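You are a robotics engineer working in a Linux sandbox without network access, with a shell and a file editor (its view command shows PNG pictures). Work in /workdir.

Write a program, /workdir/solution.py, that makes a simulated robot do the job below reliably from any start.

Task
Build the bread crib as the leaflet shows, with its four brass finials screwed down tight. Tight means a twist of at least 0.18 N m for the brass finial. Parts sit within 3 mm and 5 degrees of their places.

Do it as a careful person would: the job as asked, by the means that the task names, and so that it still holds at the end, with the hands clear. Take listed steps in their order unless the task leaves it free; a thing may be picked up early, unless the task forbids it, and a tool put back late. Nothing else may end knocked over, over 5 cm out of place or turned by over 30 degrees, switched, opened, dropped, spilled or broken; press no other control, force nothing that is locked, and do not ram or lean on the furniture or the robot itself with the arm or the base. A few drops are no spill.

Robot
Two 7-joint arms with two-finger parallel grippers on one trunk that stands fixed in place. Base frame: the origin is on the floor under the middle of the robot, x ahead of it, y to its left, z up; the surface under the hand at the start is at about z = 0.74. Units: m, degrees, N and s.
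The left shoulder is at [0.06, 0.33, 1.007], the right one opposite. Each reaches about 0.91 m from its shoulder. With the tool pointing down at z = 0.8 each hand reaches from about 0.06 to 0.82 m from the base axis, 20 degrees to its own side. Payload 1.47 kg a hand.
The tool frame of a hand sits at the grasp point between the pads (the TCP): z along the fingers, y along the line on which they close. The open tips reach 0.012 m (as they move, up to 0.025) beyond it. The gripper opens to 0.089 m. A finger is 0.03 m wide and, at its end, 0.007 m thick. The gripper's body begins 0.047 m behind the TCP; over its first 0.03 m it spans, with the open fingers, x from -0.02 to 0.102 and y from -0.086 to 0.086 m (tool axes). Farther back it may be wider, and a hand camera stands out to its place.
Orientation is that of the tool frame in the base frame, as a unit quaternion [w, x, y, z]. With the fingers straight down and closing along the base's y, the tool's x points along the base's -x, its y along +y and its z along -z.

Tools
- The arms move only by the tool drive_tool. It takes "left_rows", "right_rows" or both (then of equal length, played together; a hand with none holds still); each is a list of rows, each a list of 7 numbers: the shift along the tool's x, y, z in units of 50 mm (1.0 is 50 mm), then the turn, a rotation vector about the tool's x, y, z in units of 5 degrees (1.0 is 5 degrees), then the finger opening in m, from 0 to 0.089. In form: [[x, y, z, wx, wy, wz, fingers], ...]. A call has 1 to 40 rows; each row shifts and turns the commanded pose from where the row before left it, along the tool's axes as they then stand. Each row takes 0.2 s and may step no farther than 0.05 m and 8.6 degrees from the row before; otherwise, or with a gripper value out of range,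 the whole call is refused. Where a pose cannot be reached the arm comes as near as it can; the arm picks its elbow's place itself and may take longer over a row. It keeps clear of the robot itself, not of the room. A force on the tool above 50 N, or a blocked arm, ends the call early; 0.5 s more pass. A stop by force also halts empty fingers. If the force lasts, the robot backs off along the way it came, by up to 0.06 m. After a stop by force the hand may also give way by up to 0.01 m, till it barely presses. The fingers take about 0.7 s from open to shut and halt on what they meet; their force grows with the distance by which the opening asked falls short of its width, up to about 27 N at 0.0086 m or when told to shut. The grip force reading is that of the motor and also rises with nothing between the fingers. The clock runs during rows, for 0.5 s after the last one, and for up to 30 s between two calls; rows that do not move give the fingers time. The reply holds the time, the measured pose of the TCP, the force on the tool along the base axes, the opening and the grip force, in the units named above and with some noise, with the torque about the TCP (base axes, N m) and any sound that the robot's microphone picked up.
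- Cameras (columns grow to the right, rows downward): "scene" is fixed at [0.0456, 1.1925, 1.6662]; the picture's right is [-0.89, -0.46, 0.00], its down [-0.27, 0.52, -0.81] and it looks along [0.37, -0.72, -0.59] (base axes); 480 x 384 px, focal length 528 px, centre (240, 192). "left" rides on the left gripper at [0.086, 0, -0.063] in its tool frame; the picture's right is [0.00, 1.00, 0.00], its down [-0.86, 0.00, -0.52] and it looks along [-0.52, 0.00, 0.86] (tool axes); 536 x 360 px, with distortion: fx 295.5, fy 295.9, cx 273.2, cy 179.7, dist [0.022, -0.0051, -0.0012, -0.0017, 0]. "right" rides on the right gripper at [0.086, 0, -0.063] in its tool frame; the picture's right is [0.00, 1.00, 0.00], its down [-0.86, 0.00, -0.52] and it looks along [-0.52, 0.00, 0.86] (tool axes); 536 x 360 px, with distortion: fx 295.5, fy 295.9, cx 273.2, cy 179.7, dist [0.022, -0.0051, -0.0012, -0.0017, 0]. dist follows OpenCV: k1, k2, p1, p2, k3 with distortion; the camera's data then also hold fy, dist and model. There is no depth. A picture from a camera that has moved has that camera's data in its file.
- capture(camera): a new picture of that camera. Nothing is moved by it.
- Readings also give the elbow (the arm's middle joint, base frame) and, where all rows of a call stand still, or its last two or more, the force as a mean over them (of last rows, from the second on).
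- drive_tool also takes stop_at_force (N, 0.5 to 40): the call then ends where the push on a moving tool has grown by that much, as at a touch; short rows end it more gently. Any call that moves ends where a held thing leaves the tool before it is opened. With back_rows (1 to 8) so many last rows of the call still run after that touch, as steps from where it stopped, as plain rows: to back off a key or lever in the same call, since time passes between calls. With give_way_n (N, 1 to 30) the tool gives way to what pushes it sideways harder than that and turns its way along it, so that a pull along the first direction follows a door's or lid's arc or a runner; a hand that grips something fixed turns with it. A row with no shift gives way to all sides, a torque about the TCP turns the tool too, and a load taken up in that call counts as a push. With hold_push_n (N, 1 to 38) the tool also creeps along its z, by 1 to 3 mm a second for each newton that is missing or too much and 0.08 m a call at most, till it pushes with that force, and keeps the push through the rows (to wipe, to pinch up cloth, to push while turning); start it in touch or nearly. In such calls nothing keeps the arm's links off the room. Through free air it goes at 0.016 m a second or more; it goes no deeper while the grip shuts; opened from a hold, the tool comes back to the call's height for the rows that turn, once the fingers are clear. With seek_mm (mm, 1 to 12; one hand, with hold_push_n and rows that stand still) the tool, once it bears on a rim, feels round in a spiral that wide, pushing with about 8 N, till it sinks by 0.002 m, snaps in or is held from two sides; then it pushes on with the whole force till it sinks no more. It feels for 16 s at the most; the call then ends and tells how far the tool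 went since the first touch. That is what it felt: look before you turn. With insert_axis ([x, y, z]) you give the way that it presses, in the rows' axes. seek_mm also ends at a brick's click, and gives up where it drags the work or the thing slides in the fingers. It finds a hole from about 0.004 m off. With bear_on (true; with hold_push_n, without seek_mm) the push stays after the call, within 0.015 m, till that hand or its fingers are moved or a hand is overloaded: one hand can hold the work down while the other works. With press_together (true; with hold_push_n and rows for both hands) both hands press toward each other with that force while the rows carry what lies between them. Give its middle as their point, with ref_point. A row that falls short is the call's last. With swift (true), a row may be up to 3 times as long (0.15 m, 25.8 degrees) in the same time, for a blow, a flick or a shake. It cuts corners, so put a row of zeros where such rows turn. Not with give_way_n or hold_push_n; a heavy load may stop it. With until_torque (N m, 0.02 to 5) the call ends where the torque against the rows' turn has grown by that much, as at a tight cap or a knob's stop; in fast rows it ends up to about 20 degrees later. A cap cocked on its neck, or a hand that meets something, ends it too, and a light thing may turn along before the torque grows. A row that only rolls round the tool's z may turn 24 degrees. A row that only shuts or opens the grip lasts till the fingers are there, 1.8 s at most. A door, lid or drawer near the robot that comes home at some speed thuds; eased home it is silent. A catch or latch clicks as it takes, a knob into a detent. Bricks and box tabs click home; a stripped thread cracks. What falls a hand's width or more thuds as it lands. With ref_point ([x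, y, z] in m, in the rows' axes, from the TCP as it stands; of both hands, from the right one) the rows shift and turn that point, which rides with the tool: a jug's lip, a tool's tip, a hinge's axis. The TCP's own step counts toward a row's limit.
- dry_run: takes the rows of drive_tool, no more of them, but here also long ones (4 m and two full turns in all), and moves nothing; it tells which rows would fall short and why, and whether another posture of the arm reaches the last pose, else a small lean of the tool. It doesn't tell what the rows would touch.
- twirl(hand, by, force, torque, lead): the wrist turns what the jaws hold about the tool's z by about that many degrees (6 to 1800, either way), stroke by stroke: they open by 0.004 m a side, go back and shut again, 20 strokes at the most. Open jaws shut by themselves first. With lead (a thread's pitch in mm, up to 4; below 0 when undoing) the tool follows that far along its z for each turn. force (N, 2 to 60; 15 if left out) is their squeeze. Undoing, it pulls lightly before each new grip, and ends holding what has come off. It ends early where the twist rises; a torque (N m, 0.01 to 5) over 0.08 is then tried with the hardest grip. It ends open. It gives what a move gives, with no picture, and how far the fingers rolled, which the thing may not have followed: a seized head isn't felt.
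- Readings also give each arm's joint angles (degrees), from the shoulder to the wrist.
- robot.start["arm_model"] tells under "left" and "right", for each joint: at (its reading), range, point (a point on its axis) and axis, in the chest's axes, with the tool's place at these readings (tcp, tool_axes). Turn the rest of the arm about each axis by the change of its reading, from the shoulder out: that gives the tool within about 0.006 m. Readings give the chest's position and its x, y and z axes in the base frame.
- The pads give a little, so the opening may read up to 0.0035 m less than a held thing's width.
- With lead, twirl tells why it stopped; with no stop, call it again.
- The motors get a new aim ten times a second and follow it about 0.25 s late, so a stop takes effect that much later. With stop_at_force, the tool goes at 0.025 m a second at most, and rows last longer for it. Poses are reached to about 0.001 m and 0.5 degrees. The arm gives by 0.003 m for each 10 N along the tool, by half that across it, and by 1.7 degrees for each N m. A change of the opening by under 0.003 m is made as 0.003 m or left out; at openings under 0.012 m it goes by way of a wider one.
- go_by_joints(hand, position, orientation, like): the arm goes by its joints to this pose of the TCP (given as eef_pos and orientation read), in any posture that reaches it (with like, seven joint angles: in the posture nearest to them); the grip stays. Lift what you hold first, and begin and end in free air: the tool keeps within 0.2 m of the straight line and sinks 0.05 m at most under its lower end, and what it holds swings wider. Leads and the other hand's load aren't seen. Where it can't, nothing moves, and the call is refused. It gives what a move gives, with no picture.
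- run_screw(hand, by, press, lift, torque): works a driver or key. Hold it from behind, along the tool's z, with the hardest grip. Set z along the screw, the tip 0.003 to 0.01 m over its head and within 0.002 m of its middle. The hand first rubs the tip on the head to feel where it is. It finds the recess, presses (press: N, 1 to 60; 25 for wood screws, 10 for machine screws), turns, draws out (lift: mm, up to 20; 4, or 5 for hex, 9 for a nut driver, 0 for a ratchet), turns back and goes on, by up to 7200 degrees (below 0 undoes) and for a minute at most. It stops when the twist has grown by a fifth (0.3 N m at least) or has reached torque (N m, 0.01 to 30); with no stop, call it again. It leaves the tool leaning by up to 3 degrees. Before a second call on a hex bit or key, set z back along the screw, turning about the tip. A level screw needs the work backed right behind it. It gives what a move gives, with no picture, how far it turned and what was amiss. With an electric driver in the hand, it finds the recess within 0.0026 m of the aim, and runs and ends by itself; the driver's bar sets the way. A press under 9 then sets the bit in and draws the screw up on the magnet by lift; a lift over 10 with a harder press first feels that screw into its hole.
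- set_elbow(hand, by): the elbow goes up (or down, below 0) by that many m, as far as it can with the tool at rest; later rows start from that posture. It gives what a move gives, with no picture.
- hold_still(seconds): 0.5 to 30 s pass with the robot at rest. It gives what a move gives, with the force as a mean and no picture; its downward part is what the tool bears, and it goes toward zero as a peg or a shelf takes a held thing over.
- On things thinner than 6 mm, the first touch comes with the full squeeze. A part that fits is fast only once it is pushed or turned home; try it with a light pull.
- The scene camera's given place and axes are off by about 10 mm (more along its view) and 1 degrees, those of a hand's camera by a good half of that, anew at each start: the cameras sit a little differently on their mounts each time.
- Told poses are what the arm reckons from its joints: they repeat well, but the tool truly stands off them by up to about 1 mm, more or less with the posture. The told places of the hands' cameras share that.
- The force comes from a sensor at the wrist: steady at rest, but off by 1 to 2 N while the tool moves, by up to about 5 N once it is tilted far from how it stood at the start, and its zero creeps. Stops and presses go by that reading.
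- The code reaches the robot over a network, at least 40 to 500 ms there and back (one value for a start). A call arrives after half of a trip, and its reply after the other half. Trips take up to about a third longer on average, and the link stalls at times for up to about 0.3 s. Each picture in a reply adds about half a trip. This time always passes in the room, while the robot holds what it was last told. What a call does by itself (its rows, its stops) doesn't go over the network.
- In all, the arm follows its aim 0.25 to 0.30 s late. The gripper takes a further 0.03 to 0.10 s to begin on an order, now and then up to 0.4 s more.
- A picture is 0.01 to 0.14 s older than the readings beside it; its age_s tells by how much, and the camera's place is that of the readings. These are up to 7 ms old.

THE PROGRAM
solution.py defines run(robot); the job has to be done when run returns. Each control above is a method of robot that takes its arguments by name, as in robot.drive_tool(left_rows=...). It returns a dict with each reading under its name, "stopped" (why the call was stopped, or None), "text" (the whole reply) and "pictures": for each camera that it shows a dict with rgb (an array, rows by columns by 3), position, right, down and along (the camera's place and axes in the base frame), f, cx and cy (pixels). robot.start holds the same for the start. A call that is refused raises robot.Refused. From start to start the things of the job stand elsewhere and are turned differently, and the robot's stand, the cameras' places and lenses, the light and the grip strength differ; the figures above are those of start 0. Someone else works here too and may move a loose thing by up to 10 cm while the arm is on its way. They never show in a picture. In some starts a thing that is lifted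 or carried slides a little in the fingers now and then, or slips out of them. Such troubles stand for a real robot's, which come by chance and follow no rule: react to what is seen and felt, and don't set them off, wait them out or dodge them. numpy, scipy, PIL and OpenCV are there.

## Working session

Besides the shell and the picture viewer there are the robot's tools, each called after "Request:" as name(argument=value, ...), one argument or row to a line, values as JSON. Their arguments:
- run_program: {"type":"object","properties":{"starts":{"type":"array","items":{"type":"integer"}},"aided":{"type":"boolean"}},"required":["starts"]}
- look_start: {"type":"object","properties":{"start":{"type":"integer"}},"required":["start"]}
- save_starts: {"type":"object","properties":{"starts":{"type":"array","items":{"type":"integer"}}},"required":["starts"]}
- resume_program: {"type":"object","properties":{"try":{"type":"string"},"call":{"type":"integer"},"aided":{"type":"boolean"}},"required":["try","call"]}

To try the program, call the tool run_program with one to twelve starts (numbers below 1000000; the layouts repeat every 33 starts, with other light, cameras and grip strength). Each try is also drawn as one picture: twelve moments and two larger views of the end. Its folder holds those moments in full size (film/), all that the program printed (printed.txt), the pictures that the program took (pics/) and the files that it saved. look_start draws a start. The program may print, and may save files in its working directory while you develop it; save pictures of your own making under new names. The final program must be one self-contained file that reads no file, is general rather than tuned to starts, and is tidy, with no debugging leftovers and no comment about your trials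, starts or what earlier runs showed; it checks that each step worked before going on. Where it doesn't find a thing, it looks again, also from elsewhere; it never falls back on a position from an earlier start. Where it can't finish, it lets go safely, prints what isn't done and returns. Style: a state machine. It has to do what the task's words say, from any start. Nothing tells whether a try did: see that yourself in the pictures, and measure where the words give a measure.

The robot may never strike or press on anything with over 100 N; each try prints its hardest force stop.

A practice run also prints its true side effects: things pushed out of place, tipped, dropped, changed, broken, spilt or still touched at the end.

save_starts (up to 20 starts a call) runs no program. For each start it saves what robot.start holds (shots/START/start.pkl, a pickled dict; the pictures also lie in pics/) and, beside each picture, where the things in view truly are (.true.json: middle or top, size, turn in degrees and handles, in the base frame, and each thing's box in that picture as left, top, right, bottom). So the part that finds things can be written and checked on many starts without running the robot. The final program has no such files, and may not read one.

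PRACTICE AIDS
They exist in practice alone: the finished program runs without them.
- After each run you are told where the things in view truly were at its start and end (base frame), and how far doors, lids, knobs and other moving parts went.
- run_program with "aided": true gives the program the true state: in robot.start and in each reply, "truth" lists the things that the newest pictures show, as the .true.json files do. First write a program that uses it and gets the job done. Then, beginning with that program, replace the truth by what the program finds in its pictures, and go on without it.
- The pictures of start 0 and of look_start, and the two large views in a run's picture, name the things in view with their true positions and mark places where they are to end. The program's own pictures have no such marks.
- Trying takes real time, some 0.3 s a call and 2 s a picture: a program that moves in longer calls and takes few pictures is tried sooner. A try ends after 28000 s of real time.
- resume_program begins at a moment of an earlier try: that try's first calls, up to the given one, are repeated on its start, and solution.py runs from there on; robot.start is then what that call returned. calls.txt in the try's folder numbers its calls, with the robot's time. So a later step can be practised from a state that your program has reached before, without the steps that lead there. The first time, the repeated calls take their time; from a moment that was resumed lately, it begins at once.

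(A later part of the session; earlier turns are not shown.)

```bash
cd /workdir; sed -n 420,520p src/p6_job.py; cat src/dev.py; cat src/p3_shapes.py
```

```text
        if arm.lower(self.screwing_pose(arm, self.seat), (0.002, 0.003)):
            raise Setback("something is in the way at the finial")
        return self.screw

    def screw(self):
        """Runs the finial down in strokes about its rod, till the twist rises."""
        arm, seat = self.arm, self.seat
        arm.part, seat.filled = None, True
        axis = self.crib.pose @ seat.pose
        for _ in range(14):
            if arm.opening:
                arm.set_fingers(0)
            if not arm.holds(FINIAL.width):
                seat.filled = False
                raise Setback("the finial is not on its rod")
            start = invert(axis) @ arm.aim
            seated = arm.drive([axis @ turn(z=-angle) @ start for angle in np.linspace(0, 2 * STROKE_START - 4, 13)[1:]],
                               until_torque=0.08)
            arm.set_fingers(FINIAL.width + 0.009)
            turned = STROKE_START - arm.polar(arm.aim)[3]
            arm.drive([arm.aim @ turn(z=-turned * share) for share in (0.25, 0.5, 0.75, 1)])
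            height = max(arm.aim[2, 3] - turned / 360 * 0.001 - self.screwing_pose(arm, seat)[2, 3], 0)
            arm.drive([shift(z=height) @ self.screwing_pose(arm, seat)])
            if seated:
                return self.tighten
        raise Setback("the finial does not run down")

    def tighten(self):
        """Wrings the finial till the pads slip on it, and checks that it takes the twist."""
        arm = self.arm
        arm.set_fingers(0)
        arm.drive([arm.aim @ turn(z=95)])
        if "torque asked" not in arm.twirl(by=120, torque=TWIST):
            raise Setback("the finial does not take the twist")
        self.seat.fast = True
        return self.choose

    def unscrew(self):
        """Turns a finial off its rod again."""
        arm = self.arm
        for _ in range(3):
            arm.twirl(by=-1800, lead=-1)
            if arm.holds(FINIAL.width):
                arm.opening = 0
                return self.carry
        arm.part = None
        raise Setback("the finial does not come off")

    # ------------------------------------------------------------ setbacks and the end

    def recover(self):
        """Forgets the part at work, puts down what is still held, and has everything looked at afresh."""
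        arm, self.surveyed = self.arm, False
        if self.move:
            self.move.arm.failures.append(self.move.tool)
        if self.part in self.loose:
            self.loose.remove(self.part)
        arm.drive([arm.aim])
        if arm.part and arm.width > 0.005:
            kind, as_held = arm.part.kind, arm.pose @ arm.part.pose
            self.goals = []
            for rank, rest in enumerate([*kind.rests[:2], shift(*-as_held[:3, 3]) @ as_held]):
                self.goals += [(self.table, Seat(kind, pose, cost=10.0 * rank))
                               for pose in free_places(kind, rest, self.things())]
            return self.carry
        arm.part = None
        if not arm.opening:
            arm.set_fingers(min(arm.width + 0.012, OPEN))
        return self.choose

    def inspect(self):
        """Looks at the finished crib from all round."""
        views = self.look_round(apply(self.crib.pose, 0.08 * UP))
        self.refit(self.crib, views)
        for seat in self.seats:
            seat.filled = False
            part = Thing(seat.kind, self.crib.pose @ seat.pose)
            share = fit(part, views, self.things(), LEVEL, reaches=(5, 3, 3), unseen=1.0)
            seat.filled = share > 0.2 and norm((part.pose - self.crib.pose @ seat.pose)[:3, 3]) < 0.003
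        return self.finish

    def finish(self):
        self.park()

    def report(self):
        undone = [seat.kind.name + (" is not fast" if seat.filled else " is not seen in its place")
                  for seat in self.seats if not seat.done]
        print("Not done: a " + ", a ".join(undone) + "." if undone else "The crib is built and its finials are tight.")


def run(robot):
    Job(robot).run()
# ---- development only: records every call, logs states and fits
import pickle as _pickle, time as _time, traceback as _tb, os as _os
np.set_printoptions(precision=1, suppress=True, linewidth=200)
def _pack(r):
    r = dict(r)
    if r.get("pictures"):
        r["pictures"] = {k: {**p, "rgb": None} for k, p in r["pictures"].items()}
    return r
class _S: log = None; n = 0; t = 0; job = None; hook = None
def _log(*a):
    print(f"[{_S.n} {_S.t:.0f}]", *a, file=_S.log, flush=True)
class _Recorder:
    def __init__(self, robot):
        self.robot, self.start, self.Refused = robot, robot.start, robot.Refused
        self.file = open("record.pkl", "wb") if type(robot).__name__ != "Replay" else None; self.put("start", {}, robot.start)
    def put(self, name, args, reply):
        if self.file: _pickle.dump((name, args, _pack(reply)), self.file); self.file.flush()
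    def __getattr__(self, name):
        def call(**args):
            _S.n += 1
            try: reply = getattr(self.robot, name)(**args)
            except self.Refused as e:
                self.put(name, args, {"refused": str(e)}); raise
            _S.t = reply.get("t", _S.t)
            extra = [l for l in reply["text"].split("\n") if "sound" in l or "heard" in l]
            if extra or name == "twirl" or "seek_mm" in args or (name == "set_elbow" and reply["stopped"]): _log("   ", name, reply["stopped"], extra, {k: v for k, v in reply.items() if not k.startswith(("left", "right", "chest", "stopped", "text", "t", "pictures"))})
            if "until_torque" in args:
                s = "left" if "left_rows" in args else "right"; _log("    stroke", len(args[s + "_rows"]), reply[s + "_force"], reply[s + "_torque"], reply[s + "_eef_pos"][2], (reply["stopped"] or "")[:18])
            self.put(name, args, reply); return reply
        return call
_fit = fit
def fit(thing, views, *a, **k):
    before = thing.pose.copy(); share = _fit(thing, views, *a, **k)
    if a[1] is not ANYHOW and (len(views) < 8 or thing.kind is BASE or k.get("reaches") == (4, 3)):
        f = k.get("frame"); f = shift(*before[:3, 3]) if f is None else f
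        d = invert(f) @ thing.pose @ invert(before) @ f
        _log("    fit", "held" if "frame" in k else "", thing.kind.name, f"{share:.2f}", d[:3, 3] * 1000, rotation_of(d))
    if _S.hook: _S.hook(thing, views, a, k, share, before)
    return share
_identify = identify
def identify(kind, middle, axis, *a):
    part, share = _identify(kind, middle, axis, *a)
    _log("    identify", kind.name, f"{share:.2f}", middle * 1000, "->", part.pose[:3, 3] * 1000, f"lean {lean_of(part.pose):.0f} yaw {heading(part.pose[:3, kind.long_axis]):.0f}")
    return part, share
_lower = Arm.lower
def _l(self, target, *st, **k):
    r = _lower(self, target, *st, **k); e = self.pose @ invert(self.aim)
    _log("    lower", r, f"h {self.height_over(target)*1000:.1f} e", (self.pose - self.aim)[:3, 3] * 1000, rotation_of(e), "F", self.reading("force"), "J", [round(self.reading("joint angles")[i]) for i in (2, 6)])
    return r
Arm.lower = _l
def _wrap(name):
    f = getattr(Job, name)
    def g(self):
        _S.job = self; a = self.arm; c = _time.process_time()
        if name not in ("choose", "approach", "grasp", "align", "insert"): _log(name, a.side, f"w {a.width:.4f}")
        try: nxt = f(self)
        except Exception as e:
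            _log("!!", name, repr(e)); raise
        if name in ("choose", "carry") and self.move and nxt.__name__ in ("approach", "align", "insert"):
            m = self.move; _log("    ->", m.arm.side, (self.part or m.arm.part).kind.name, f"cost {m.cost:.1f} open {m.opening:.3f}", (m.tool[:3, 3] * 1000).round(), m.arm.polar(m.tool)[3:], m.goal and ("crib" if m.goal[0] is self.crib else "SPARE"), f"cpu {_time.process_time()-c:.0f}")
        if name == "survey":
            _log("    ", [(t.kind.name, *(t.pose[:2, 3] * 1000).round().astype(int).tolist(), round(lean_of(t.pose))) for t in self.things()])
        return nxt
    g.__name__ = name; setattr(Job, name, g)
for _n in _STATES: _wrap(_n)
if _NOSCREW:
    def screw(self):
        self.arm.part, self.seat.filled, self.seat.fast = None, True, True
        self.arm.drive([self.arm.aim @ turn(z=40)])
        self.arm.set_fingers(0.036); return self.choose
    Job.screw = screw
_run = run
def run(robot):
    _S.log = _S.log or open("log.txt", "w")
    t = _time.time()
    try: _run(_Recorder(robot))
    finally: print("real", round(_time.time() - t), "cpu", round(_time.process_time()), "sim", _S.t)
# ---------------------------------------------------------------- shapes

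TABLE, BLACK, OAK, WALNUT, ASH, BRASS, COPPER, GREEN, PAPER = range(9)
RING = np.array([(np.cos(angle), np.sin(angle), 0) for angle in np.radians(np.arange(7.5, 360, 15))])


class Piece:
    """A convex body of one material, with points strewn along its edges and round its holes.

    It is given in mm. A hole is (x, y, diameter) and shows as a dark disc in the top and the bottom face.
    """

    def __init__(self, material, corners, holes=()):
        self.material, self.corners = material, np.array(corners) / 1000
        low, high = self.corners.min(axis=0), self.corners.max(axis=0)
        self.box = np.array(list(itertools.product(*zip(low, high))))
        hull = ConvexHull(self.corners)
        self.planes, self.triangles = np.unique(hull.equations.round(6), axis=0), self.corners[hull.simplices]
        samples = []
        for face, others in enumerate(hull.neighbors):
            for k, other in enumerate(others):
                one, two = hull.equations[[face, other], :3]
                if face < other and one @ two < 0.9999:
                    start, end = np.delete(self.triangles[face], k, axis=0)
                    count = int(np.ceil(norm(end - start) / 0.004))
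                    samples += [(start + (end - start) * (n + 0.5) / count, end - start, one, two)
                                for n in range(count)]
        edge_count = len(samples)
        for (x, y, diameter), (z, face) in itertools.product(holes, [(high[2], UP), (low[2], -UP)]):
            samples += [((x / 1000, y / 1000, z) + diameter / 2000 * out, np.cross(UP, out), face, -out)
                        for out in RING[::2]]
        self.points, self.tangents, self.one, self.two = np.array(samples).transpose(1, 0, 2)
        self.rims = np.arange(len(samples)) >= edge_count

    @cached_property
    def skin(self):
        """Points all over the surface."""
        points = []
        for triangle in self.triangles:
            count = int(norm(triangle - np.roll(triangle, 1, axis=0)).max() / 0.005) + 1
            shares = [(i, j, count - i - j) for i in range(count + 1) for j in range(count + 1 - i)]
            points.append(np.array(shares) @ triangle / count)
        points = np.vstack(points)
        return points[np.unique(np.round(points / 0.004), axis=0, return_index=True)[1]]

    def contour(self, eye):
        """The points on the outline as seen from the eye, the outward normals there, and which are on holes."""
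        rays = (self.points - eye) / norm(self.points - eye)[:, None]
        one, two = np.sum(self.one * rays, axis=1), np.sum(self.two * rays, axis=1)
        on = np.where(self.rims, one < -0.4, one * two < 0)
        normals = np.cross(rays[on], self.tangents[on])
        outward = np.where(self.rims[:, None], self.two, self.one + self.two)[on]
        return self.points[on], normals * np.sign(np.sum(normals * outward, axis=1))[:, None], self.rims[on]

    def entry(self, eye, rays):
        """How far each ray runs till it enters the body."""
        closing = rays @ self.planes[:, :3].T
        runs = -(self.planes[:, :3] @ eye + self.planes[:, 3]) / np.where(closing == 0, 1e-12, closing)
        enter, leave = np.where(closing < 0, runs, 0).max(axis=1), np.where(closing >= 0, runs, np.inf).min(axis=1)
        return np.where(enter < leave, enter, np.inf)


def block(material, xs, ys, zs, holes=()):
    return Piece(material, list(itertools.product(xs, ys, zs)), holes)


def slab(material, length, width, height, holes=()):
    """A block about its middle, with bevelled top edges."""
    return Piece(material, [(x * (length / 2 - inset), y * (width / 2 - inset), z) for x in (-1, 1) for y in (-1, 1)
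                            for inset, z in [(0, -height / 2), (0, height / 2 - 3), (3, height / 2)]], holes)


def drum(material, rings, x=0.0, y=0.0, holes=()):
    """A turned body from (height, diameter) pairs."""
    return Piece(material, np.vstack([(x, y, z) + diameter / 2 * RING for z, diameter in rings]), holes)


@dataclass(eq=False)
class Kind:
    """A kind of thing, as pieces about its middle."""
    name: str
    pieces: list
    bulk: int = None                # how many of the pieces make up its footprint, if not all
    rests: tuple = (np.eye(4),)     # the turns in which it can stand or lie, in the order of their use
    yaw_range: float = 90.0         # how far it may be turned about the vertical, up to its symmetry
    round: bool = False             # a turned part, about its z
    two_ended: bool = False         # either end may be up
    grip: float = 0.0               # how far above its middle the pads hold it when it stands
    offsets: tuple = (0.0,)         # how far from its middle, either way, they may hold it when it lies

    @property
    def material(self):
        return self.pieces[0].material

    @cached_property
    def corners(self):
        return np.vstack([piece.corners for piece in self.pieces[:self.bulk]])

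    @cached_property
    def size(self):
        return np.ptp(self.corners, axis=0)

    @property
    def width(self):
        return self.size[1]

    @property
    def long_axis(self):
        return 2 if self.round else 0

    def resting(self, x, y, turned):
        """The pose on the table at this place."""
        return shift(x, y, TABLE_Z - apply(turned, self.corners)[:, 2].min()) @ turned


SPINDLE_SPOTS = [(-52, -52), (0, -52), (52, -52), (104, 0), (52, 52), (0, 52), (-52, 52), (-104, 0)]
ROD_SPOTS = [(-104, -52), (104, -52), (104, 52), (-104, 52)]

BASE = Kind("base", [slab(OAK, 250, 146, 24, [(*spot, 12.4) for spot in SPINDLE_SPOTS])]
            + [drum(COPPER, [(12, 5.6), (111, 5.6)], *spot) for spot in ROD_SPOTS]
            + [drum(BRASS, [(111, 6), (122.5, 6)], *spot) for spot in ROD_SPOTS], bulk=1)
ROD = Kind("rod", [drum(COPPER, [(-55, 6), (55, 6)])], round=True, grip=0.012)
RACK = Kind("rack", [slab(GREEN, 172, 84, 30)])
LEAFLET = Kind("leaflet", [Piece(PAPER, [(x + back, y, z) for x, z in [(-76, -133), (70, 133)]
                                         for y in (-210, 210) for back in (0, 6)]),
                           block(PAPER, (-74, 114), (-210, 210), (-133, -129))], bulk=1, yaw_range=40)
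ROUND_RESTS = (np.eye(4), turn(y=90))
RAIL_RESTS = (np.eye(4), turn(y=90), turn(x=90), turn(x=180))
SPINDLE = Kind("spindle", [drum(ASH, [(-59, 8.5), (-56, 12), (56, 12), (59, 8.5)])],
               rests=ROUND_RESTS, round=True, two_ended=True, grip=0.043, offsets=(0.0, 0.022, 0.043))
POST = Kind("post", [drum(WALNUT, [(-42, 25.5), (42, 25.5)], holes=[(0, 0, 8.5)])],
            rests=ROUND_RESTS, round=True, two_ended=True, grip=0.031, offsets=(0.0, 0.026))
FINIAL = Kind("finial", [drum(BRASS, [(-14, 21.5), (-11.5, 21.5), (-8, 15)]),
                         drum(BRASS, [(-8, 15), (-3.5, 25), (7, 25), (11.8, 19.5), (14.3, 8)])],
              rests=ROUND_RESTS, round=True, grip=0.003, offsets=(0.0, 0.008))
LONG_RAIL = Kind("long rail", [block(OAK, xs, (-12, 12), (-8, top), holes) for xs, top, holes in [
    ((-128, -117), 8, []), ((-117, -91.3), 0, [(-104, 0, 6.7)]),
    ((-91.3, 91.3), 8, [(x, 0, 12.2) for x in (-52, 0, 52)]),
    ((91.3, 117), 0, [(104, 0, 6.7)]), ((117, 128), 8, [])]], rests=RAIL_RESTS, offsets=(0.0, 0.026, 0.052, 0.078))
SHORT_RAIL = Kind("short rail", [block(OAK, xs, (-12, 12), (bottom, 8), holes) for xs, bottom, holes in [
    ((-76, -65), -8, []), ((-65, -39.3), 0, [(-52, 0, 6.7)]), ((-39.3, 39.3), -8, [(0, 0, 12.2)]),
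    ((39.3, 65), 0, [(52, 0, 6.7)]), ((65, 76), -8, [])]], rests=RAIL_RESTS, offsets=(0.0, 0.026, 0.052))
RAILS = (LONG_RAIL, SHORT_RAIL)
FINGER = Kind("finger", [Piece(BLACK, [(side * x, y, z) for side in (-1, 1) for x, y, z in [
    (12, 0, 1), (12, 7, 1), (16.5, 0, -11), (16.5, 8, -11), (17, 0, -70), (17, 18, -70)]])])


@dataclass(eq=False)
class Seat:
    """A place for a part in its host's frame. The part first meets the host when it is the entry above it."""
    kind: Kind
    pose: np.ndarray
    entry: float = 0.0
    filled: bool = False
    fast: bool = False              # a rail is pressed home, a finial is screwed tight
    cost: float = 0.0               # of bringing the part on from here, if it is only put by

    @property
    def done(self):
        return self.filled and (self.fast or self.kind in (SPINDLE, POST))


def crib_seats():
    """The seats in the leaflet's order."""
    return ([Seat(SPINDLE, shift(x / 1000, y / 1000, 0.052), 0.019) for x, y in SPINDLE_SPOTS]
            + [Seat(POST, shift(x / 1000, y / 1000, 0.054), 0.111) for x, y in ROD_SPOTS]
            + [Seat(LONG_RAIL, shift(0, y, 0.104), 0.027) for y in (-0.052, 0.052)]
            + [Seat(SHORT_RAIL, shift(x, 0, 0.104) @ turn(z=90), 0.019) for x in (-0.104, 0.104)]
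            + [Seat(FINIAL, shift(x / 1000, y / 1000, 0.126), 0.011) for x, y in ROD_SPOTS])


def rack_seats():
    return [Seat(SPINDLE, shift(x, y, 0.049), 0.025) for x in (-0.069, -0.023, 0.023, 0.069) for y in (-0.026, 0.026)]


@dataclass(eq=False)
class Thing:
    """A thing in its pose, with its seats."""
    kind: Kind
    pose: np.ndarray
    seats: list = field(default_factory=list)

    def bodies(self):
        members = [(self.kind, self.pose)] + [(seat.kind, self.pose @ seat.pose) for seat in self.seats if seat.filled]
        return [(piece, pose) for kind, pose in members for piece in kind.pieces]

    def corners(self):
        return apply(self.pose, self.kind.corners)

    def skin(self):
        return np.vstack([apply(pose, piece.skin) for piece, pose in self.bodies()])

    @property
    def width(self):
        """Its size along the y of the frame that its pose is given in."""
        return self.kind.size[np.abs(self.pose[1, :3]).argmax()]

    def overlaps(self, other):
        return any(np.all(np.abs(apply(invert(one.pose), two.pose[:3, 3])) < one.kind.size / 2)
                   for one, two in [(self, other), (other, self)])


def tip_reach(opening):
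    """How far the fingertips stand beyond the TCP."""
    return np.sqrt(0.055 ** 2 - (opening / 2 - 0.009) ** 2) - 0.0299


def fingers(tool, opening):
    return [Thing(FINGER, tool @ turn(z=angle) @ shift(0, opening / 2, tip_reach(opening))) for angle in (0, 180)]
```

```bash
cd /workdir; cat src/p4_view.py; cat lg.py tr.py
```

```text
# ---------------------------------------------------------------- pictures

# For each material, in units of the table's colour: its usual colour, and its ranges of warmth, greenness and light.
COLOURS = np.array([(1, 1, 1), (0.35, 0.35, 0.35), (1.9, 1.45, 0.9), (0.95, 0.7, 0.45), (1.7, 1.5, 1.1),
                    (1.3, 1.05, 0.45), (1.35, 0.85, 0.25), (1.1, 1.2, 0.87), (1.8, 1.7, 1.5)])
RANGES = {BLACK: [(-0.4, 0.3), (-0.2, 0.2), (-9.0, -0.85)],
          OAK: [(0.58, 1.10), (-0.005, 0.06), (-0.5, 2.0)],
          WALNUT: [(0.40, 0.95), (-0.10, -0.022), (-1.2, 0.3)],
          ASH: [(0.28, 0.52), (0.0, 0.065), (-0.1, 2.0)],
          BRASS: [(0.40, 3.00), (0.075, 0.70), (-1.6, 2.0)],
          COPPER: [(1.00, 2.50), (0.02, 0.35), (-1.0, 0.4)],
          GREEN: [(0.08, 0.40), (0.10, 0.25), (-0.8, 1.0)],
          PAPER: [(0.08, 0.50), (-0.03, 0.04), (0.2, 2.0)]}
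FRINGES = np.array([0.12, 0.025, 0.25])
CONTRAST = np.eye(3) - 0.8 / 3
BORDER = 7


def leverage(frame, points, pulls):
    """How six small changes of a frame move its points along the pulls."""
    points, pulls = apply(invert(frame), points), pulls @ frame[:3, :3]
    return np.hstack([pulls, np.radians(np.cross(points, pulls))])


class View:
    """A picture of a hand camera, freed of distortion."""

    def __init__(self, arm, picture):
        self.arm, self.tool = arm, arm.pose
        self.fingers = fingers(self.tool, arm.width)
        self.held = [Thing(arm.part.kind, self.tool @ arm.part.pose)] if arm.part else []
        self.lens = np.array([[picture["f"], 0, picture["cx"] - 0.5],
                              [0, picture["fy"], picture["cy"] - 0.5], [0, 0, 1]])
        self.told = shift(*picture["position"])
        self.told[:3, :3] = Rotation.from_matrix(np.transpose([picture[axis] for axis in (
            "right", "down", "along")])).as_matrix()
        self.rgb = cv2.undistort(cv2.GaussianBlur(picture["rgb"].astype(np.float32), (0, 0), 0.6),
                                 self.lens, np.asarray(picture["dist"]))

    @property
    def camera(self):
        return self.told @ nudge(self.arm.camera_error)

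    @cached_property
    def likeness(self):
        """For each material a picture of how well the pixels fit it, from 0 to 1."""
        red, green, blue = cv2.split(np.log(cv2.GaussianBlur(self.rgb, (0, 0), 0.7) / self.arm.table_colour + 0.03))
        features = [red - blue, green - red + 0.38 * (red - blue), green]
        maps = np.zeros((len(COLOURS), *red.shape), np.float16)
        for material, ranges in RANGES.items():
            misfit = [np.maximum(low - value, value - high) / fringe
                      for value, (low, high), fringe in zip(features, ranges, FRINGES)]
            maps[material] = np.clip(1 - np.max(misfit, axis=0), 0, 1)
        return maps

    def uncovered(self, bodies):
        """A picture that is 1 where neither these bodies nor the fingers are in the way."""
        mask = np.zeros(self.rgb.shape[:2], np.uint8)
        for piece, pose in bodies:
            corners = self.project(apply(pose, piece.corners))
            if corners.min() > -1e4:
                cv2.fillConvexPoly(mask, cv2.convexHull(np.round(corners).astype(np.int32)), 1)
        free = (1 - cv2.dilate(mask, np.ones((3, 3)))) * (1 - self.likeness[BLACK])
        return np.pad(free[BORDER:-BORDER, BORDER:-BORDER].astype(np.float32), BORDER)

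    def project(self, points):
        """The pixels of these points; those behind the camera land far outside."""
        seen = apply(invert(self.camera), points) @ self.lens.T
        return np.where(seen[..., 2:] > 0.01, seen[..., :2] / np.maximum(seen[..., 2:], 0.01), -1e4)

    def shows(self, pixels):
        return np.all((pixels > BORDER) & (pixels < np.array(self.rgb.shape[1::-1]) - BORDER), axis=-1)

    def cast(self, pixels, things):
        """For each pixel the depth and the number of the first body there, and the materials by these numbers."""
        camera = self.camera
        rays = np.c_[pixels, np.ones(len(pixels))] @ np.linalg.inv(self.lens).T @ camera[:3, :3].T
        bodies = [body for thing in dict.fromkeys(things + self.held + self.fingers) for body in thing.bodies()]
        depth, hit = np.full(len(pixels), np.inf), np.full(len(pixels), -1)
        for number, (piece, pose) in enumerate(bodies):
            corners = self.project(apply(pose, piece.box))
            near = np.flatnonzero(np.all((pixels >= corners.min(axis=0)) & (pixels <= corners.max(axis=0)), axis=1)
                                  | (corners.min() <= -1e4))
            if len(near):
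                entry = piece.entry(apply(invert(pose), camera[:3, 3]), rays[near] @ pose[:3, :3])
                first = entry < depth[near]
                depth[near[first]], hit[near[first]] = entry[first], number
        return depth, hit, np.array([piece.material for piece, _ in bodies] + [TABLE])

    def outline(self, thing, others):
        """The visible outline of a thing: points, pulls in pixels a metre, pixels, outward ways, both materials."""
        camera = self.camera
        points, normals, owners = [], [], []
        for number, (piece, pose) in enumerate(thing.bodies()):
            on, out, rim = piece.contour(apply(invert(pose), camera[:3, 3]))
            points.append(apply(pose, on))
            normals.append(out @ pose[:3, :3].T)
            owners.append(np.c_[np.full(len(on), number), rim])
        points, normals, (owners, rims) = np.vstack(points), np.vstack(normals), np.vstack(owners).T
        pixels = self.project(points)
        points, normals, owners, rims, pixels = (
            values[self.shows(pixels)] for values in (points, normals, owners, rims, pixels))
        depths = apply(invert(camera), points)[:, 2]
        normals /= norm(normals @ camera[:3, :2])[:, None]
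        across = normals @ camera[:3, :2]
        behind, hits, materials = self.cast(np.vstack([pixels - 0.7 * across, pixels + 2.5 * across]), [thing, *others])
        inside, outside = hits.reshape(2, -1)
        beyond = np.where(rims, BLACK, materials[outside])
        good = (inside == owners) & (beyond != materials[owners]) & np.where(
            rims, outside == owners, behind[len(points):] > depths - 0.002)
        return (points[good], (normals * self.lens[0, 0] / depths[:, None])[good], pixels[good], across[good],
                materials[owners][good], beyond[good])

    def edges(self, thing, others, reach):
        """The outline's points and pulls, and how many pixels farther out the picture has each edge (or NaN)."""
        points, pulls, pixels, across, inner, outer = self.outline(thing, others)
        if not len(points):
            return points, pulls, np.zeros(0)
        offsets = np.arange(-reach - 4, reach + 5)
        grid = (pixels[:, None] + offsets[:, None] * across[:, None]).astype(np.float32)
        colours = cv2.remap(self.rgb, grid[..., 0], grid[..., 1], cv2.INTER_LINEAR) / self.arm.table_colour
        steps = COLOURS[inner] - COLOURS[outer]
        probes = steps @ CONTRAST
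        level = np.einsum("nkc,nc->nk", colours, probes / np.sum(probes * steps, axis=1, keepdims=True))
        fall = np.where(self.shows(grid[:, 3:-3]), level[:, 2:-4] - level[:, 4:-2], 0)
        before, peak, after = fall[:, :-2], fall[:, 1:-1], fall[:, 2:]
        merit = np.sqrt(np.clip(peak, 0, 0.5)) * np.exp(-0.5 * (offsets[4:-4] / reach) ** 2)
        columns, lines = np.clip(np.round(grid).astype(int), 0, np.array(self.rgb.shape[1::-1]) - 1).transpose(2, 0, 1)
        like = self.likeness[inner[:, None], lines, columns]
        within = np.max([like[:, k:k + 2 * reach + 1] for k in range(3)], axis=0)
        merit *= (peak >= before) & (peak > after) & (peak > 0.1) & (within > 0.1)
        merit *= 0.5 + within - 0.7 * like[:, 8:]
        best = np.arange(len(points)), merit.argmax(axis=1)
        fine = (after - before)[best] / np.maximum(2 * (2 * peak - before - after)[best], 1e-6)
        return points, pulls, np.where(merit[best] > 0, offsets[4:-4][best[1]] + fine, np.nan)


def fit(thing, views, others, play, frame=None, reaches=(10, 5, 3, 3), camera_play=None, unseen=0.0):
    """Moves a thing so that its outline lies on the edges in the views. Returns the share of it that does,
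    in the direction in which the least of it does; a direction in which the views show none counts as unseen.

    The play says how far the thing may be off, as six small changes of the frame. With a camera play, the
    cameras' places on the hands are corrected too.
    """
    frame = shift(*thing.pose[:3, 3]) if frame is None else frame
    start = invert(frame) @ thing.pose
    arms = list(dict.fromkeys(view.arm for view in views)) if camera_play else []
    stiffness = np.diag(np.concatenate([play, *len(arms) * [camera_play]]) ** -2.0)
    change = np.concatenate([np.zeros(6), *(arm.camera_error for arm in arms)])
    for reach in reaches:
        rows, gaps = [], []
        for view in views:
            points, pulls, gap = view.edges(thing, others, reach)
            rows.append(np.hstack([leverage(frame @ nudge(change[:6]), points, pulls)]
                                  + [leverage(view.camera, points, -pulls) * (arm is view.arm) for arm in arms]))
            gaps.append(gap)
        rows, gaps, step = np.vstack(rows), np.nan_to_num(np.concatenate(gaps), nan=1e3), np.zeros_like(change)
        for scale in np.geomspace(reach / 2, reach / 5, 6):
            weighted = rows.T / (1 + ((gaps - rows @ step) / scale) ** 2) ** 2 / (2 * scale) ** 2
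            step = np.linalg.solve(weighted @ rows + stiffness, weighted @ gaps - stiffness @ change)
        change = change + step
        thing.pose = frame @ nudge(change[:6]) @ start
        for arm, error in zip(arms, change[6:].reshape(-1, 6)):
            arm.camera_error = error
    ways = rows[:, :2] / norm(rows[:, :3])[:, None]
    met = ways[np.abs(gaps - rows @ step) < 1.3]
    shares = np.linalg.solve(ways.T @ ways + np.eye(2), met.T @ met + unseen * np.eye(2))
    return float(np.linalg.eigvals(shares).real.min())


# ---------------------------------------------------------------- searching the table

CELL = 0.003
MAP_CORNER, MAP_SHAPE = np.array([0.14, -0.78, TABLE_Z + CELL]), (300, 520)
AXES = np.array([(turn(z=yaw) @ turn(y=-rise))[:3, 0] for rise in range(0, 91, 6)
                 for yaw in np.arange(0, 360 if rise else 180, 5 / max(np.cos(np.radians(rise)), 0.01))])
ON_TABLE = (0.006, 0.006, 0.0002, 0.2, 0.2, 6.0)
LEVEL = (0.006, 0.006, 0.006, 0.2, 0.2, 12.0)
ANYHOW = (0.006, 0.006, 0.006, 12.0, 12.0, 12.0)


def table_colour(views):
    """The table's colour to this camera: that of the bluer half of what lies before the robot."""
    spots = [(x, y, TABLE_Z) for x in np.arange(0.35, 0.8, 0.01) for y in np.arange(-0.42, 0.42, 0.01)]
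    colours = []
    for view in views:
        pixels = view.project(spots)
        pixels = pixels[view.shows(pixels) & (pixels[:, 1] < 0.6 * len(view.rgb))].astype(int)
        colours.append(view.rgb[pixels[:, 1], pixels[:, 0]])
    colours = np.vstack(colours) + 1
    warmth = colours[:, 0] / colours[:, 2]
    return np.median(colours[warmth < np.percentile(warmth, 65)], axis=0)


def plan_views(views, known, material, heights, doubt):
    """For each height a map of how much the views show this material there, apart from the known things.

    The doubt counts like so many more views that do not show it.
    """
    slabs = [kind.pieces[0] for kind in (BASE, RACK) if kind.material != material]
    bodies = [(piece, pose) for thing in known for piece, pose in thing.bodies() if piece not in slabs]
    sums = np.zeros((len(heights), *MAP_SHAPE, 2), np.float32)
    for view in views:
        mask = view.uncovered(bodies)
        picture, lens = np.dstack([view.likeness[material] * mask, mask]), view.lens @ invert(view.camera)[:3]
        for layer, height in zip(sums, heights):
            warp = lens @ [[0, CELL, MAP_CORNER[0]], [CELL, 0, MAP_CORNER[1]], [0, 0, height], [0, 0, 1]]
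            layer += cv2.warpPerspective(picture, warp, MAP_SHAPE[::-1], flags=cv2.INTER_LINEAR | cv2.WARP_INVERSE_MAP)
    return sums[..., 0] / (sums[..., 1] + doubt)


def stamp(corners):
    """A filter that answers to this footprint with nothing of its kind around it."""
    half = int(np.abs(corners[:, :2]).max() / CELL) + 6
    inside = np.zeros((2 * half + 1, 2 * half + 1), np.uint8)
    cv2.fillConvexPoly(inside, cv2.convexHull(np.int32(16 * (corners[:, 1::-1] / CELL + half))), 1, shift=4)
    around = cv2.dilate(inside, np.ones((9, 9))) - cv2.dilate(inside, np.ones((3, 3)))
    return np.float32(inside / inside.sum() - around / around.sum())


def guesses(kind, count, views, known):
    """The likeliest poses of things that stand upright on the table, by colour and footprint."""
    corners = apply(kind.resting(0, 0, np.eye(4)), kind.corners)
    corners = corners[corners[:, 2] < TABLE_Z + 0.13]
    heights = np.arange(TABLE_Z + 0.001 + 0.7 * np.ptp(corners[:, 2]), TABLE_Z, -0.03)
    evidence = plan_views(views, known, kind.material, heights, doubt=0.2).mean(axis=0)
    steps = 1 if kind.round else int(np.clip(200 * kind.size.max(), 6, 45))
    yaws = np.linspace(-kind.yaw_range, kind.yaw_range, steps, endpoint=False)
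    scores = np.array([cv2.filter2D(evidence, -1, stamp(apply(turn(z=yaw), corners)), borderType=cv2.BORDER_REPLICATE)
                       for yaw in yaws])
    best = scores.max(axis=0)
    peaks = np.argwhere((best == cv2.dilate(best, np.ones((15, 15)))) & (best > 0.2))
    peaks = sorted(peaks, key=lambda peak: -best[tuple(peak)])[:count]
    return [kind.resting(*MAP_CORNER[:2] + CELL * peak, turn(z=yaws[scores[:, peak[0], peak[1]].argmax()]))
            for peak in peaks]


def find(kind, count, views, known, least=0.45):
    """Up to so many things of a kind that stand upright on the table, apart from the known things."""
    things = [Thing(kind, pose) for pose in guesses(kind, count + 2, views, known)]
    shares = {thing: fit(thing, views, known, ON_TABLE, reaches=(6, 4, 3)) for thing in things}
    found = []
    for thing in sorted(things, key=shares.get, reverse=True):
        if shares[thing] > least and not any(thing.overlaps(other) for other in found + known):
            found.append(thing)
    return found[:count]


def sightings(kind, views, known):
    """Yields the middle and the axis of what looks like a part that lies or leans anyhow, the likeliest first."""
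    heights = MAP_CORNER[2] + CELL * np.arange(52)
    evidence = gaussian_filter(plan_views(views, known, kind.material, heights, doubt=1.0), kind.width / 5 / CELL)
    evidence = evidence.transpose(1, 2, 0)
    cells = np.argwhere(evidence > max(0.15, 0.4 * evidence.max()))
    cells = cells[::len(cells) // 5000 + 1]
    line = np.linspace(-0.45, 0.45, 11)[:, None] * kind.size[kind.long_axis] / CELL
    scores = np.array([map_coordinates(evidence, (cells[:, None] + line * axis).T, order=0).mean(axis=0)
                       for axis in AXES])
    while scores.max(initial=0) > 0.15:
        axis, cell = np.unravel_index(scores.argmax(), scores.shape)
        yield MAP_CORNER + CELL * cells[cell], AXES[axis]
        scores[:, CELL * norm(cells - cells[cell]) < 0.06] = 0


def levelled(kind, turned):
    """The nearest turn in which a part rests on a level top, if there is one near."""
    if kind.round and abs(turned[2, 2]) < 0.7:
        level = pointing(turned[:3, 2] * (1, 1, 0)) @ turn(y=90)
        return level if abs(turned[2, 2]) < 0.15 else None
    axis = np.abs(turned[2, :3]).argmax()
    lean = np.cross(turned[:3, axis] * np.sign(turned[2, axis]), UP)
    return turn(*np.degrees(lean)) @ turned if norm(lean) < 0.15 else None


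def identify(kind, middle, axis, views, known):
    """The part that fits a sighting best, and the share of its outline that the views bear out."""
    if kind is FINIAL:
        turns = [np.eye(4)] + [turn(z=yaw) @ turn(y=90) for yaw in range(0, 360, 45)]
    else:
        turns = [pointing(axis) @ turn(y=90)] if kind.round else [
            pointing(axis) @ turn(x=roll) for roll in range(0, 360, 45)]
    shares = {}
    for turned in turns:
        part = Thing(kind, shift(*middle) @ turned)
        fit(part, views, known, ANYHOW, reaches=(14, 10, 6))
        shares[part] = fit(part, views, known, ANYHOW, reaches=(5, 3, 3))
    part = max(shares, key=shares.get)
    if (level := levelled(kind, shift(*-part.pose[:3, 3]) @ part.pose)) is not None:
        part = Thing(kind, shift(*part.pose[:3, 3]) @ level)
        shares[part] = fit(part, views, known, LEVEL, reaches=(5, 3, 3)) + 0.05
    return max(shares.items(), key=lambda entry: entry[1])
import sys,re
# one line a carried part
for run in sys.argv[1:]:
    print('==',run);cur=''
    for l in open(f'runs/{run}/log.txt'):
        l=l.rstrip();m=re.match(r'\[(\d+) (\d+)\] +(.*)',l);n,t,b=m.groups();b=re.sub(r'\s+',' ',b).replace('[ ','[').replace(' ]',']')
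        if b.startswith('->') and ' None ' in b:
            print(cur);w=b.split();cur=f'{n} {w[1][0]} {w[2][:4]}'
        elif b.startswith('->'): cur+=' SPARE' if 'SPARE' in b else ''
        elif b.startswith('fit held'):
            m=re.search(r'(\d\.\d\d) \[(\S+) (\S+) (\S+)\] \[(\S+) (\S+) (\S+)\]',b);cur+=' H%s(%s,%s,p%s)'%(m[1][1:],m[2],m[4],m[6])
        elif b.startswith('fit base'): pass
        elif b.startswith('fit'):
            m=re.search(r'(\d\.\d\d) \[(\S+) (\S+)',b);cur+=' f'+m[1][1:]+('(%s,%s)'%(m[2],m[3]) if max(abs(float(m[2])),abs(float(m[3])))>2 else '') if len(cur)<200 else ''
        elif b.startswith('lower True'): cur+=' T'+b.split()[3]
        elif b.startswith('drive_tool'): cur+=' <'+b[10:150]+'>'
        elif b.startswith(('!!','twirl','set_elbow')): cur+=' '+b[:70] if len(cur)<400 else ''
    print(cur)
# truth of the things near the hand for a range of calls: tr.py RUN from to [name]
from dv import *
exec(src('p1_geo.py'))
np.set_printoptions(precision=1,suppress=True,linewidth=200)
rec=load(sys.argv[1]);a,b=int(sys.argv[2]),int(sys.argv[3]);name=sys.argv[4] if len(sys.argv)>4 else ''
for i,(n,ar,r) in list(enumerate(rec))[a:b+1]:
    if 'refused' in r: print(i,n,r);continue
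    if n=='capture':
        print(i,'cap',ar['camera'],[(t['name'][-6:],*(np.array(t['centre'])*1000).round(1).tolist(),round(t['tilt']),round(t['yaw'])) for t in truth_of(r) if name and name in t['name']])
    else:
        s='left' if 'left_rows' in ar or ar.get('hand')=='left' else 'right';rows=ar.get(s+'_rows',[[0]])
        print(i,n,s,len(rows),rows[0][-1],f"t{r['t']:.1f}",np.array(r[s+'_eef_pos'])*1000,'w',r[s+'_grip_width'],'F',r[s+'_force'],(r['stopped'] or '')[:50])
```

```bash
cd /workdir; cat src/p5_plan.py; ls runs | tail -20; ls runs/021_start12 | head -30
```

```text
# ---------------------------------------------------------------- planning

PAD = 0.013                 # the point between the pads that is put on a part, beyond the TCP
STROKE_START = 145.0        # the twist at which a screwing stroke begins
MAX_TILT = 62.0
PITCHES = (0, 10, -10, 20, -20, 30, -30, 38, 45, -45, 60, -60)
ROLLS = (0, 6, -6, 12, -12, 17, -17, 22, -22)
YAWS = [turn(z=yaw) for yaw in range(0, 360, 10)]


def hand_boxes(opening):
    """Boxes round one half of the hand, as (from x, to x, from y, to y, to z). They run on backward without end."""
    gap, tip = opening / 2, tip_reach(opening)
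    return np.array([(-0.013, 0.013, gap, gap + 0.007, tip), (-0.016, 0.016, gap, gap + 0.012, tip - 0.011),
                     (-0.018, 0.018, gap, gap + 0.030, -0.020), (-0.020, 0.020, gap, max(0.064, gap + 0.042), -0.035),
                     (-0.035, 0.035, 0, 0.056, -0.047), (0.0, 0.118, 0, 0.024, -0.050),
                     (-0.060, 0.0, 0, 0.040, -0.078), (-0.065, 0.065, 0, 0.065, -0.135)])


def lowest(tool, opening):
    """The height of the lowest corner of each of the hand's boxes."""
    boxes, (across, along, ahead) = hand_boxes(opening), tool[2, :3]
    return tool[2, 3] + (across * boxes[:, :2]).min(axis=1) - abs(along) * boxes[:, 3] + ahead * boxes[:, 4]


def clearance(tool, opening, points):
    """The gap between the hand and the nearest of these points, up to 0.02."""
    x, y, z = apply(invert(tool), points).T
    near = (x > -0.085) & (x < 0.14) & (np.abs(y) < 0.11) & (z < 0.045)
    x, y, z = x[near, None], np.abs(y[near, None]), z[near, None]
    x0, x1, y0, y1, z1 = hand_boxes(opening).T
    return np.maximum.reduce([x0 - x, x - x1, y0 - y, y - y1, z - z1]).min(initial=0.02)


def tilt_of(tool):
    return 180 - lean_of(tool)


@dataclass(eq=False)
class Move:
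    """A pose of the hand at a part, with the opening that has room there, and how awkward it is."""
    cost: float
    arm: Arm
    tool: np.ndarray
    opening: float
    hold: np.ndarray                # the part's pose in the tool's frame
    goal: tuple = None              # the host and the seat that the part is put in


def rate(arm, tool, width, points, floor=TABLE_Z):
    """The cost of a pose and the best opening for it, or None if it is out of reach or has no room."""
    if tilt_of(tool) > MAX_TILT or not arm.reaches(tool) or not arm.reaches(shift(z=0.03) @ tool):
        return None
    options = []
    for opening in (width + 0.020, width + 0.009):
        heights = lowest(tool, opening) - floor
        room = min(clearance(tool, opening, points), heights[4:].min() - 0.006) if heights.min() > -0.0001 else 0
        if room > 0.0015:
            options.append((3 * max(0, 1 - room / 0.009) ** 2 + max(0, 1 - room / 0.02), opening))
        if room > 0.006:
            break
    if not options:
        return None
    cost, opening = min(options)
    cost += sum(2 * np.exp(-(norm(tool[:3, 3] - pose[:3, 3]) / 0.02) ** 2 - (angle_between(tool, pose) / 30) ** 2)
                for pose in arm.failures)
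    return cost + tilt_of(tool) / 15 + max(0, 1 - arm.slack(tool) / 0.01) / 2 + (arm.polar(tool)[3] / 250) ** 2, opening


def grip_frames(part):
    """Frames for the pads on a part, with y across it and z upward: (cost, frames that hold it alike, rolls)."""
    kind, pose = part.kind, part.pose
    if abs(pose[2, kind.long_axis]) > 0.8:
        frame = pose if kind.round else pose @ turn(y=90)
        frame = frame @ turn(x=180 * (frame[2, 2] < 0)) @ shift(z=kind.grip)
        groups = [YAWS] if kind.round else [[yaw] for yaw in YAWS[::9]]
        return [(0, [frame @ yaw for yaw in group], (0,)) for group in groups]
    frame = (shift(*pose[:3, 3]) @ pointing(pose[:3, 2]) if kind.round
             else min((pose @ turn(x=roll) for roll in range(0, 360, 90)), key=lean_of))
    return [(abs(offset) * (0 if kind.round else 50), [frame @ shift(offset) @ turn(z=yaw)], ROLLS)
            for offset in np.union1d(kind.offsets, np.negative(kind.offsets)) for yaw in (0, 180)]


def on_part(frame, pitch, width, floor):
    """The tool pose with the pads at this frame, raised along its z where the fingertips would meet the floor."""
    tool = frame @ turn(y=pitch) @ FINGERS_DOWN @ shift(z=-PAD)
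    lack = floor + (0.0005 if abs(frame[2, 1]) > 0.05 else 0.0025) - lowest(tool, width + 0.009)[:2].min()
    return shift(*frame[:3, 2] * max(lack, 0) / frame[2, 2]) @ tool


def picks(arms, part, points):
    """The best pose of each arm for each way to hold this part, cheapest first.

    The hand comes straight down, so all that is under one of the points is out of its way too.
    """
    floor = max(TABLE_Z, part.corners()[:, 2].min())
    points = points[norm(points[:, :2] - part.pose[:2, 3]) < 0.35]
    points = np.vstack([points - depth * UP for depth in (0, 0.025, 0.05, 0.075)])
    points = points[points[:, 2] > floor + 0.003]
    moves = []
    for (cost, frames, rolls), pitch in itertools.product(grip_frames(part), PITCHES):
        width = Thing(part.kind, invert(frames[0]) @ part.pose).width
        hold = invert(on_part(frames[0], pitch, width, floor)) @ part.pose
        options = {arm: [] for arm in arms}
        for frame, roll in itertools.product(frames, rolls if abs(pitch) <= 20 else (0,)):
            frame = frame @ turn(x=roll)
            tool = on_part(frame, pitch, width, floor)
            if part.kind.round and lowest(invert(frame) @ tool, width)[0] > -0.003:
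                continue
            for arm in arms:
                if rated := rate(arm, tool, width, points, floor):
                    extra = abs(pitch) / 30 + abs(roll) / 8
                    options[arm].append(Move(cost + extra + rated[0], arm, tool, rated[1], hold))
        moves += [min(found, key=lambda move: move.cost) for found in options.values() if found]
    return sorted(moves, key=lambda move: move.cost)


def alike(kind, pose):
    """The poses in which a part sits as well as in this one."""
    turns = np.array(YAWS if kind.round else YAWS[::18])
    return pose @ (np.vstack([turns, turns @ turn(x=180)]) if kind.two_ended else turns)


def put(arm, hold, goals, points):
    """The best pose of this arm to put what it holds in one of these (host, seat), or None."""
    options = []
    for host, seat in goals:
        place, in_crib, width = host.pose @ seat.pose, host.kind is BASE, Thing(seat.kind, hold).width
        tools = alike(seat.kind, place) @ invert(hold)
        for tool in tools[tools[:, 2, 2] < -np.cos(np.radians(MAX_TILT))]:
            if not arm.reaches(shift(z=seat.entry + 0.012) @ tool):
                continue
            if in_crib and seat.kind is FINIAL and (tilt_of(tool) > 3 or arm.polar(tool)[3] < STROKE_START - 12):
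                continue
            if rated := rate(arm, tool, width, points):
                cost = seat.cost + rated[0] - 0.3 * place[0, 3]
                if in_crib:
                    outward = (place - host.pose)[:2, 3]
                    cost += 0.3 * (1 - tool[:2, 0] @ outward / norm(outward))
                    cost += 40 * abs(hold[0, 3]) * (seat.kind in RAILS)
                options.append(Move(cost, arm, tool, rated[1], hold, (host, seat)))
    return min(options, key=lambda move: move.cost, default=None)


def skin_of(things):
    return np.vstack([thing.skin() for thing in things])


def plan(arms, parts, goals, things):
    """The cheapest (cost, part, pick) that brings one of the parts to one of the goals in one go."""
    best, puts = (np.inf, None, None), {}
    if not goals:
        return best
    choices = [(pick, part) for part in parts for pick in picks(arms, part, skin_of({*things, part}))]
    for pick, part in sorted(choices, key=lambda choice: choice[0].cost):
        if pick.cost + min(seat.cost for _, seat in goals) > best[0] - 0.3:
            break
        tilt = pick.hold[:3, part.kind.long_axis] if part.kind.round else pick.hold[:3, :3].ravel()
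        way = pick.arm, *tilt.round(1), *pick.hold[:3, 3].round(3)
        if way not in puts:
            puts[way] = put(pick.arm, pick.hold, goals, skin_of(thing for thing in things if thing is not part))
        if puts[way] and pick.cost + puts[way].cost < best[0]:
            best = pick.cost + puts[way].cost, part, pick
    return best


def free_places(kind, rest, things):
    """Poses for a part that rests in this way at a few roomy spots of the table, those between the arms first."""
    taken = KDTree(skin_of(things)[:, :2])
    spots = np.array(list(itertools.product(np.arange(0.32, 0.68, 0.02), np.arange(-0.44, 0.45, 0.02))))
    upright, places = lean_of(rest) < 1, []
    for yaw in (0,) if kind.round and upright else range(0, 180 if upright or kind.two_ended else 360, 45):
        footprint = Thing(kind, turn(z=yaw) @ rest).skin()[::5, :2]
        room = taken.query(spots[:, None] + footprint)[0].min(axis=1)
        merit = np.minimum(room, 0.08) - 0.1 * norm(spots - (0.48, 0))
        merit[room < 0.025] = -np.inf
        for _ in range(5 if kind.round and upright else 3):
            if merit.max() > -np.inf:
                spot = spots[merit.argmax()]
                places.append(kind.resting(*spot, turn(z=yaw) @ rest))
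                merit[norm(spots - spot) < 0.15] = -np.inf
    return places
019_start11
019_start2
019_start3
019_start5
019_start8
020_start0
020_start11
020_start12
020_start13
020_start14
020_start15
020_start16
020_start17
020_start18
020_start19
020_start2
020_start20
021_start12
021_start16
021_start17
calls.txt
film
film.png
log.txt
pics
printed.txt
record.pkl
solution.py
```

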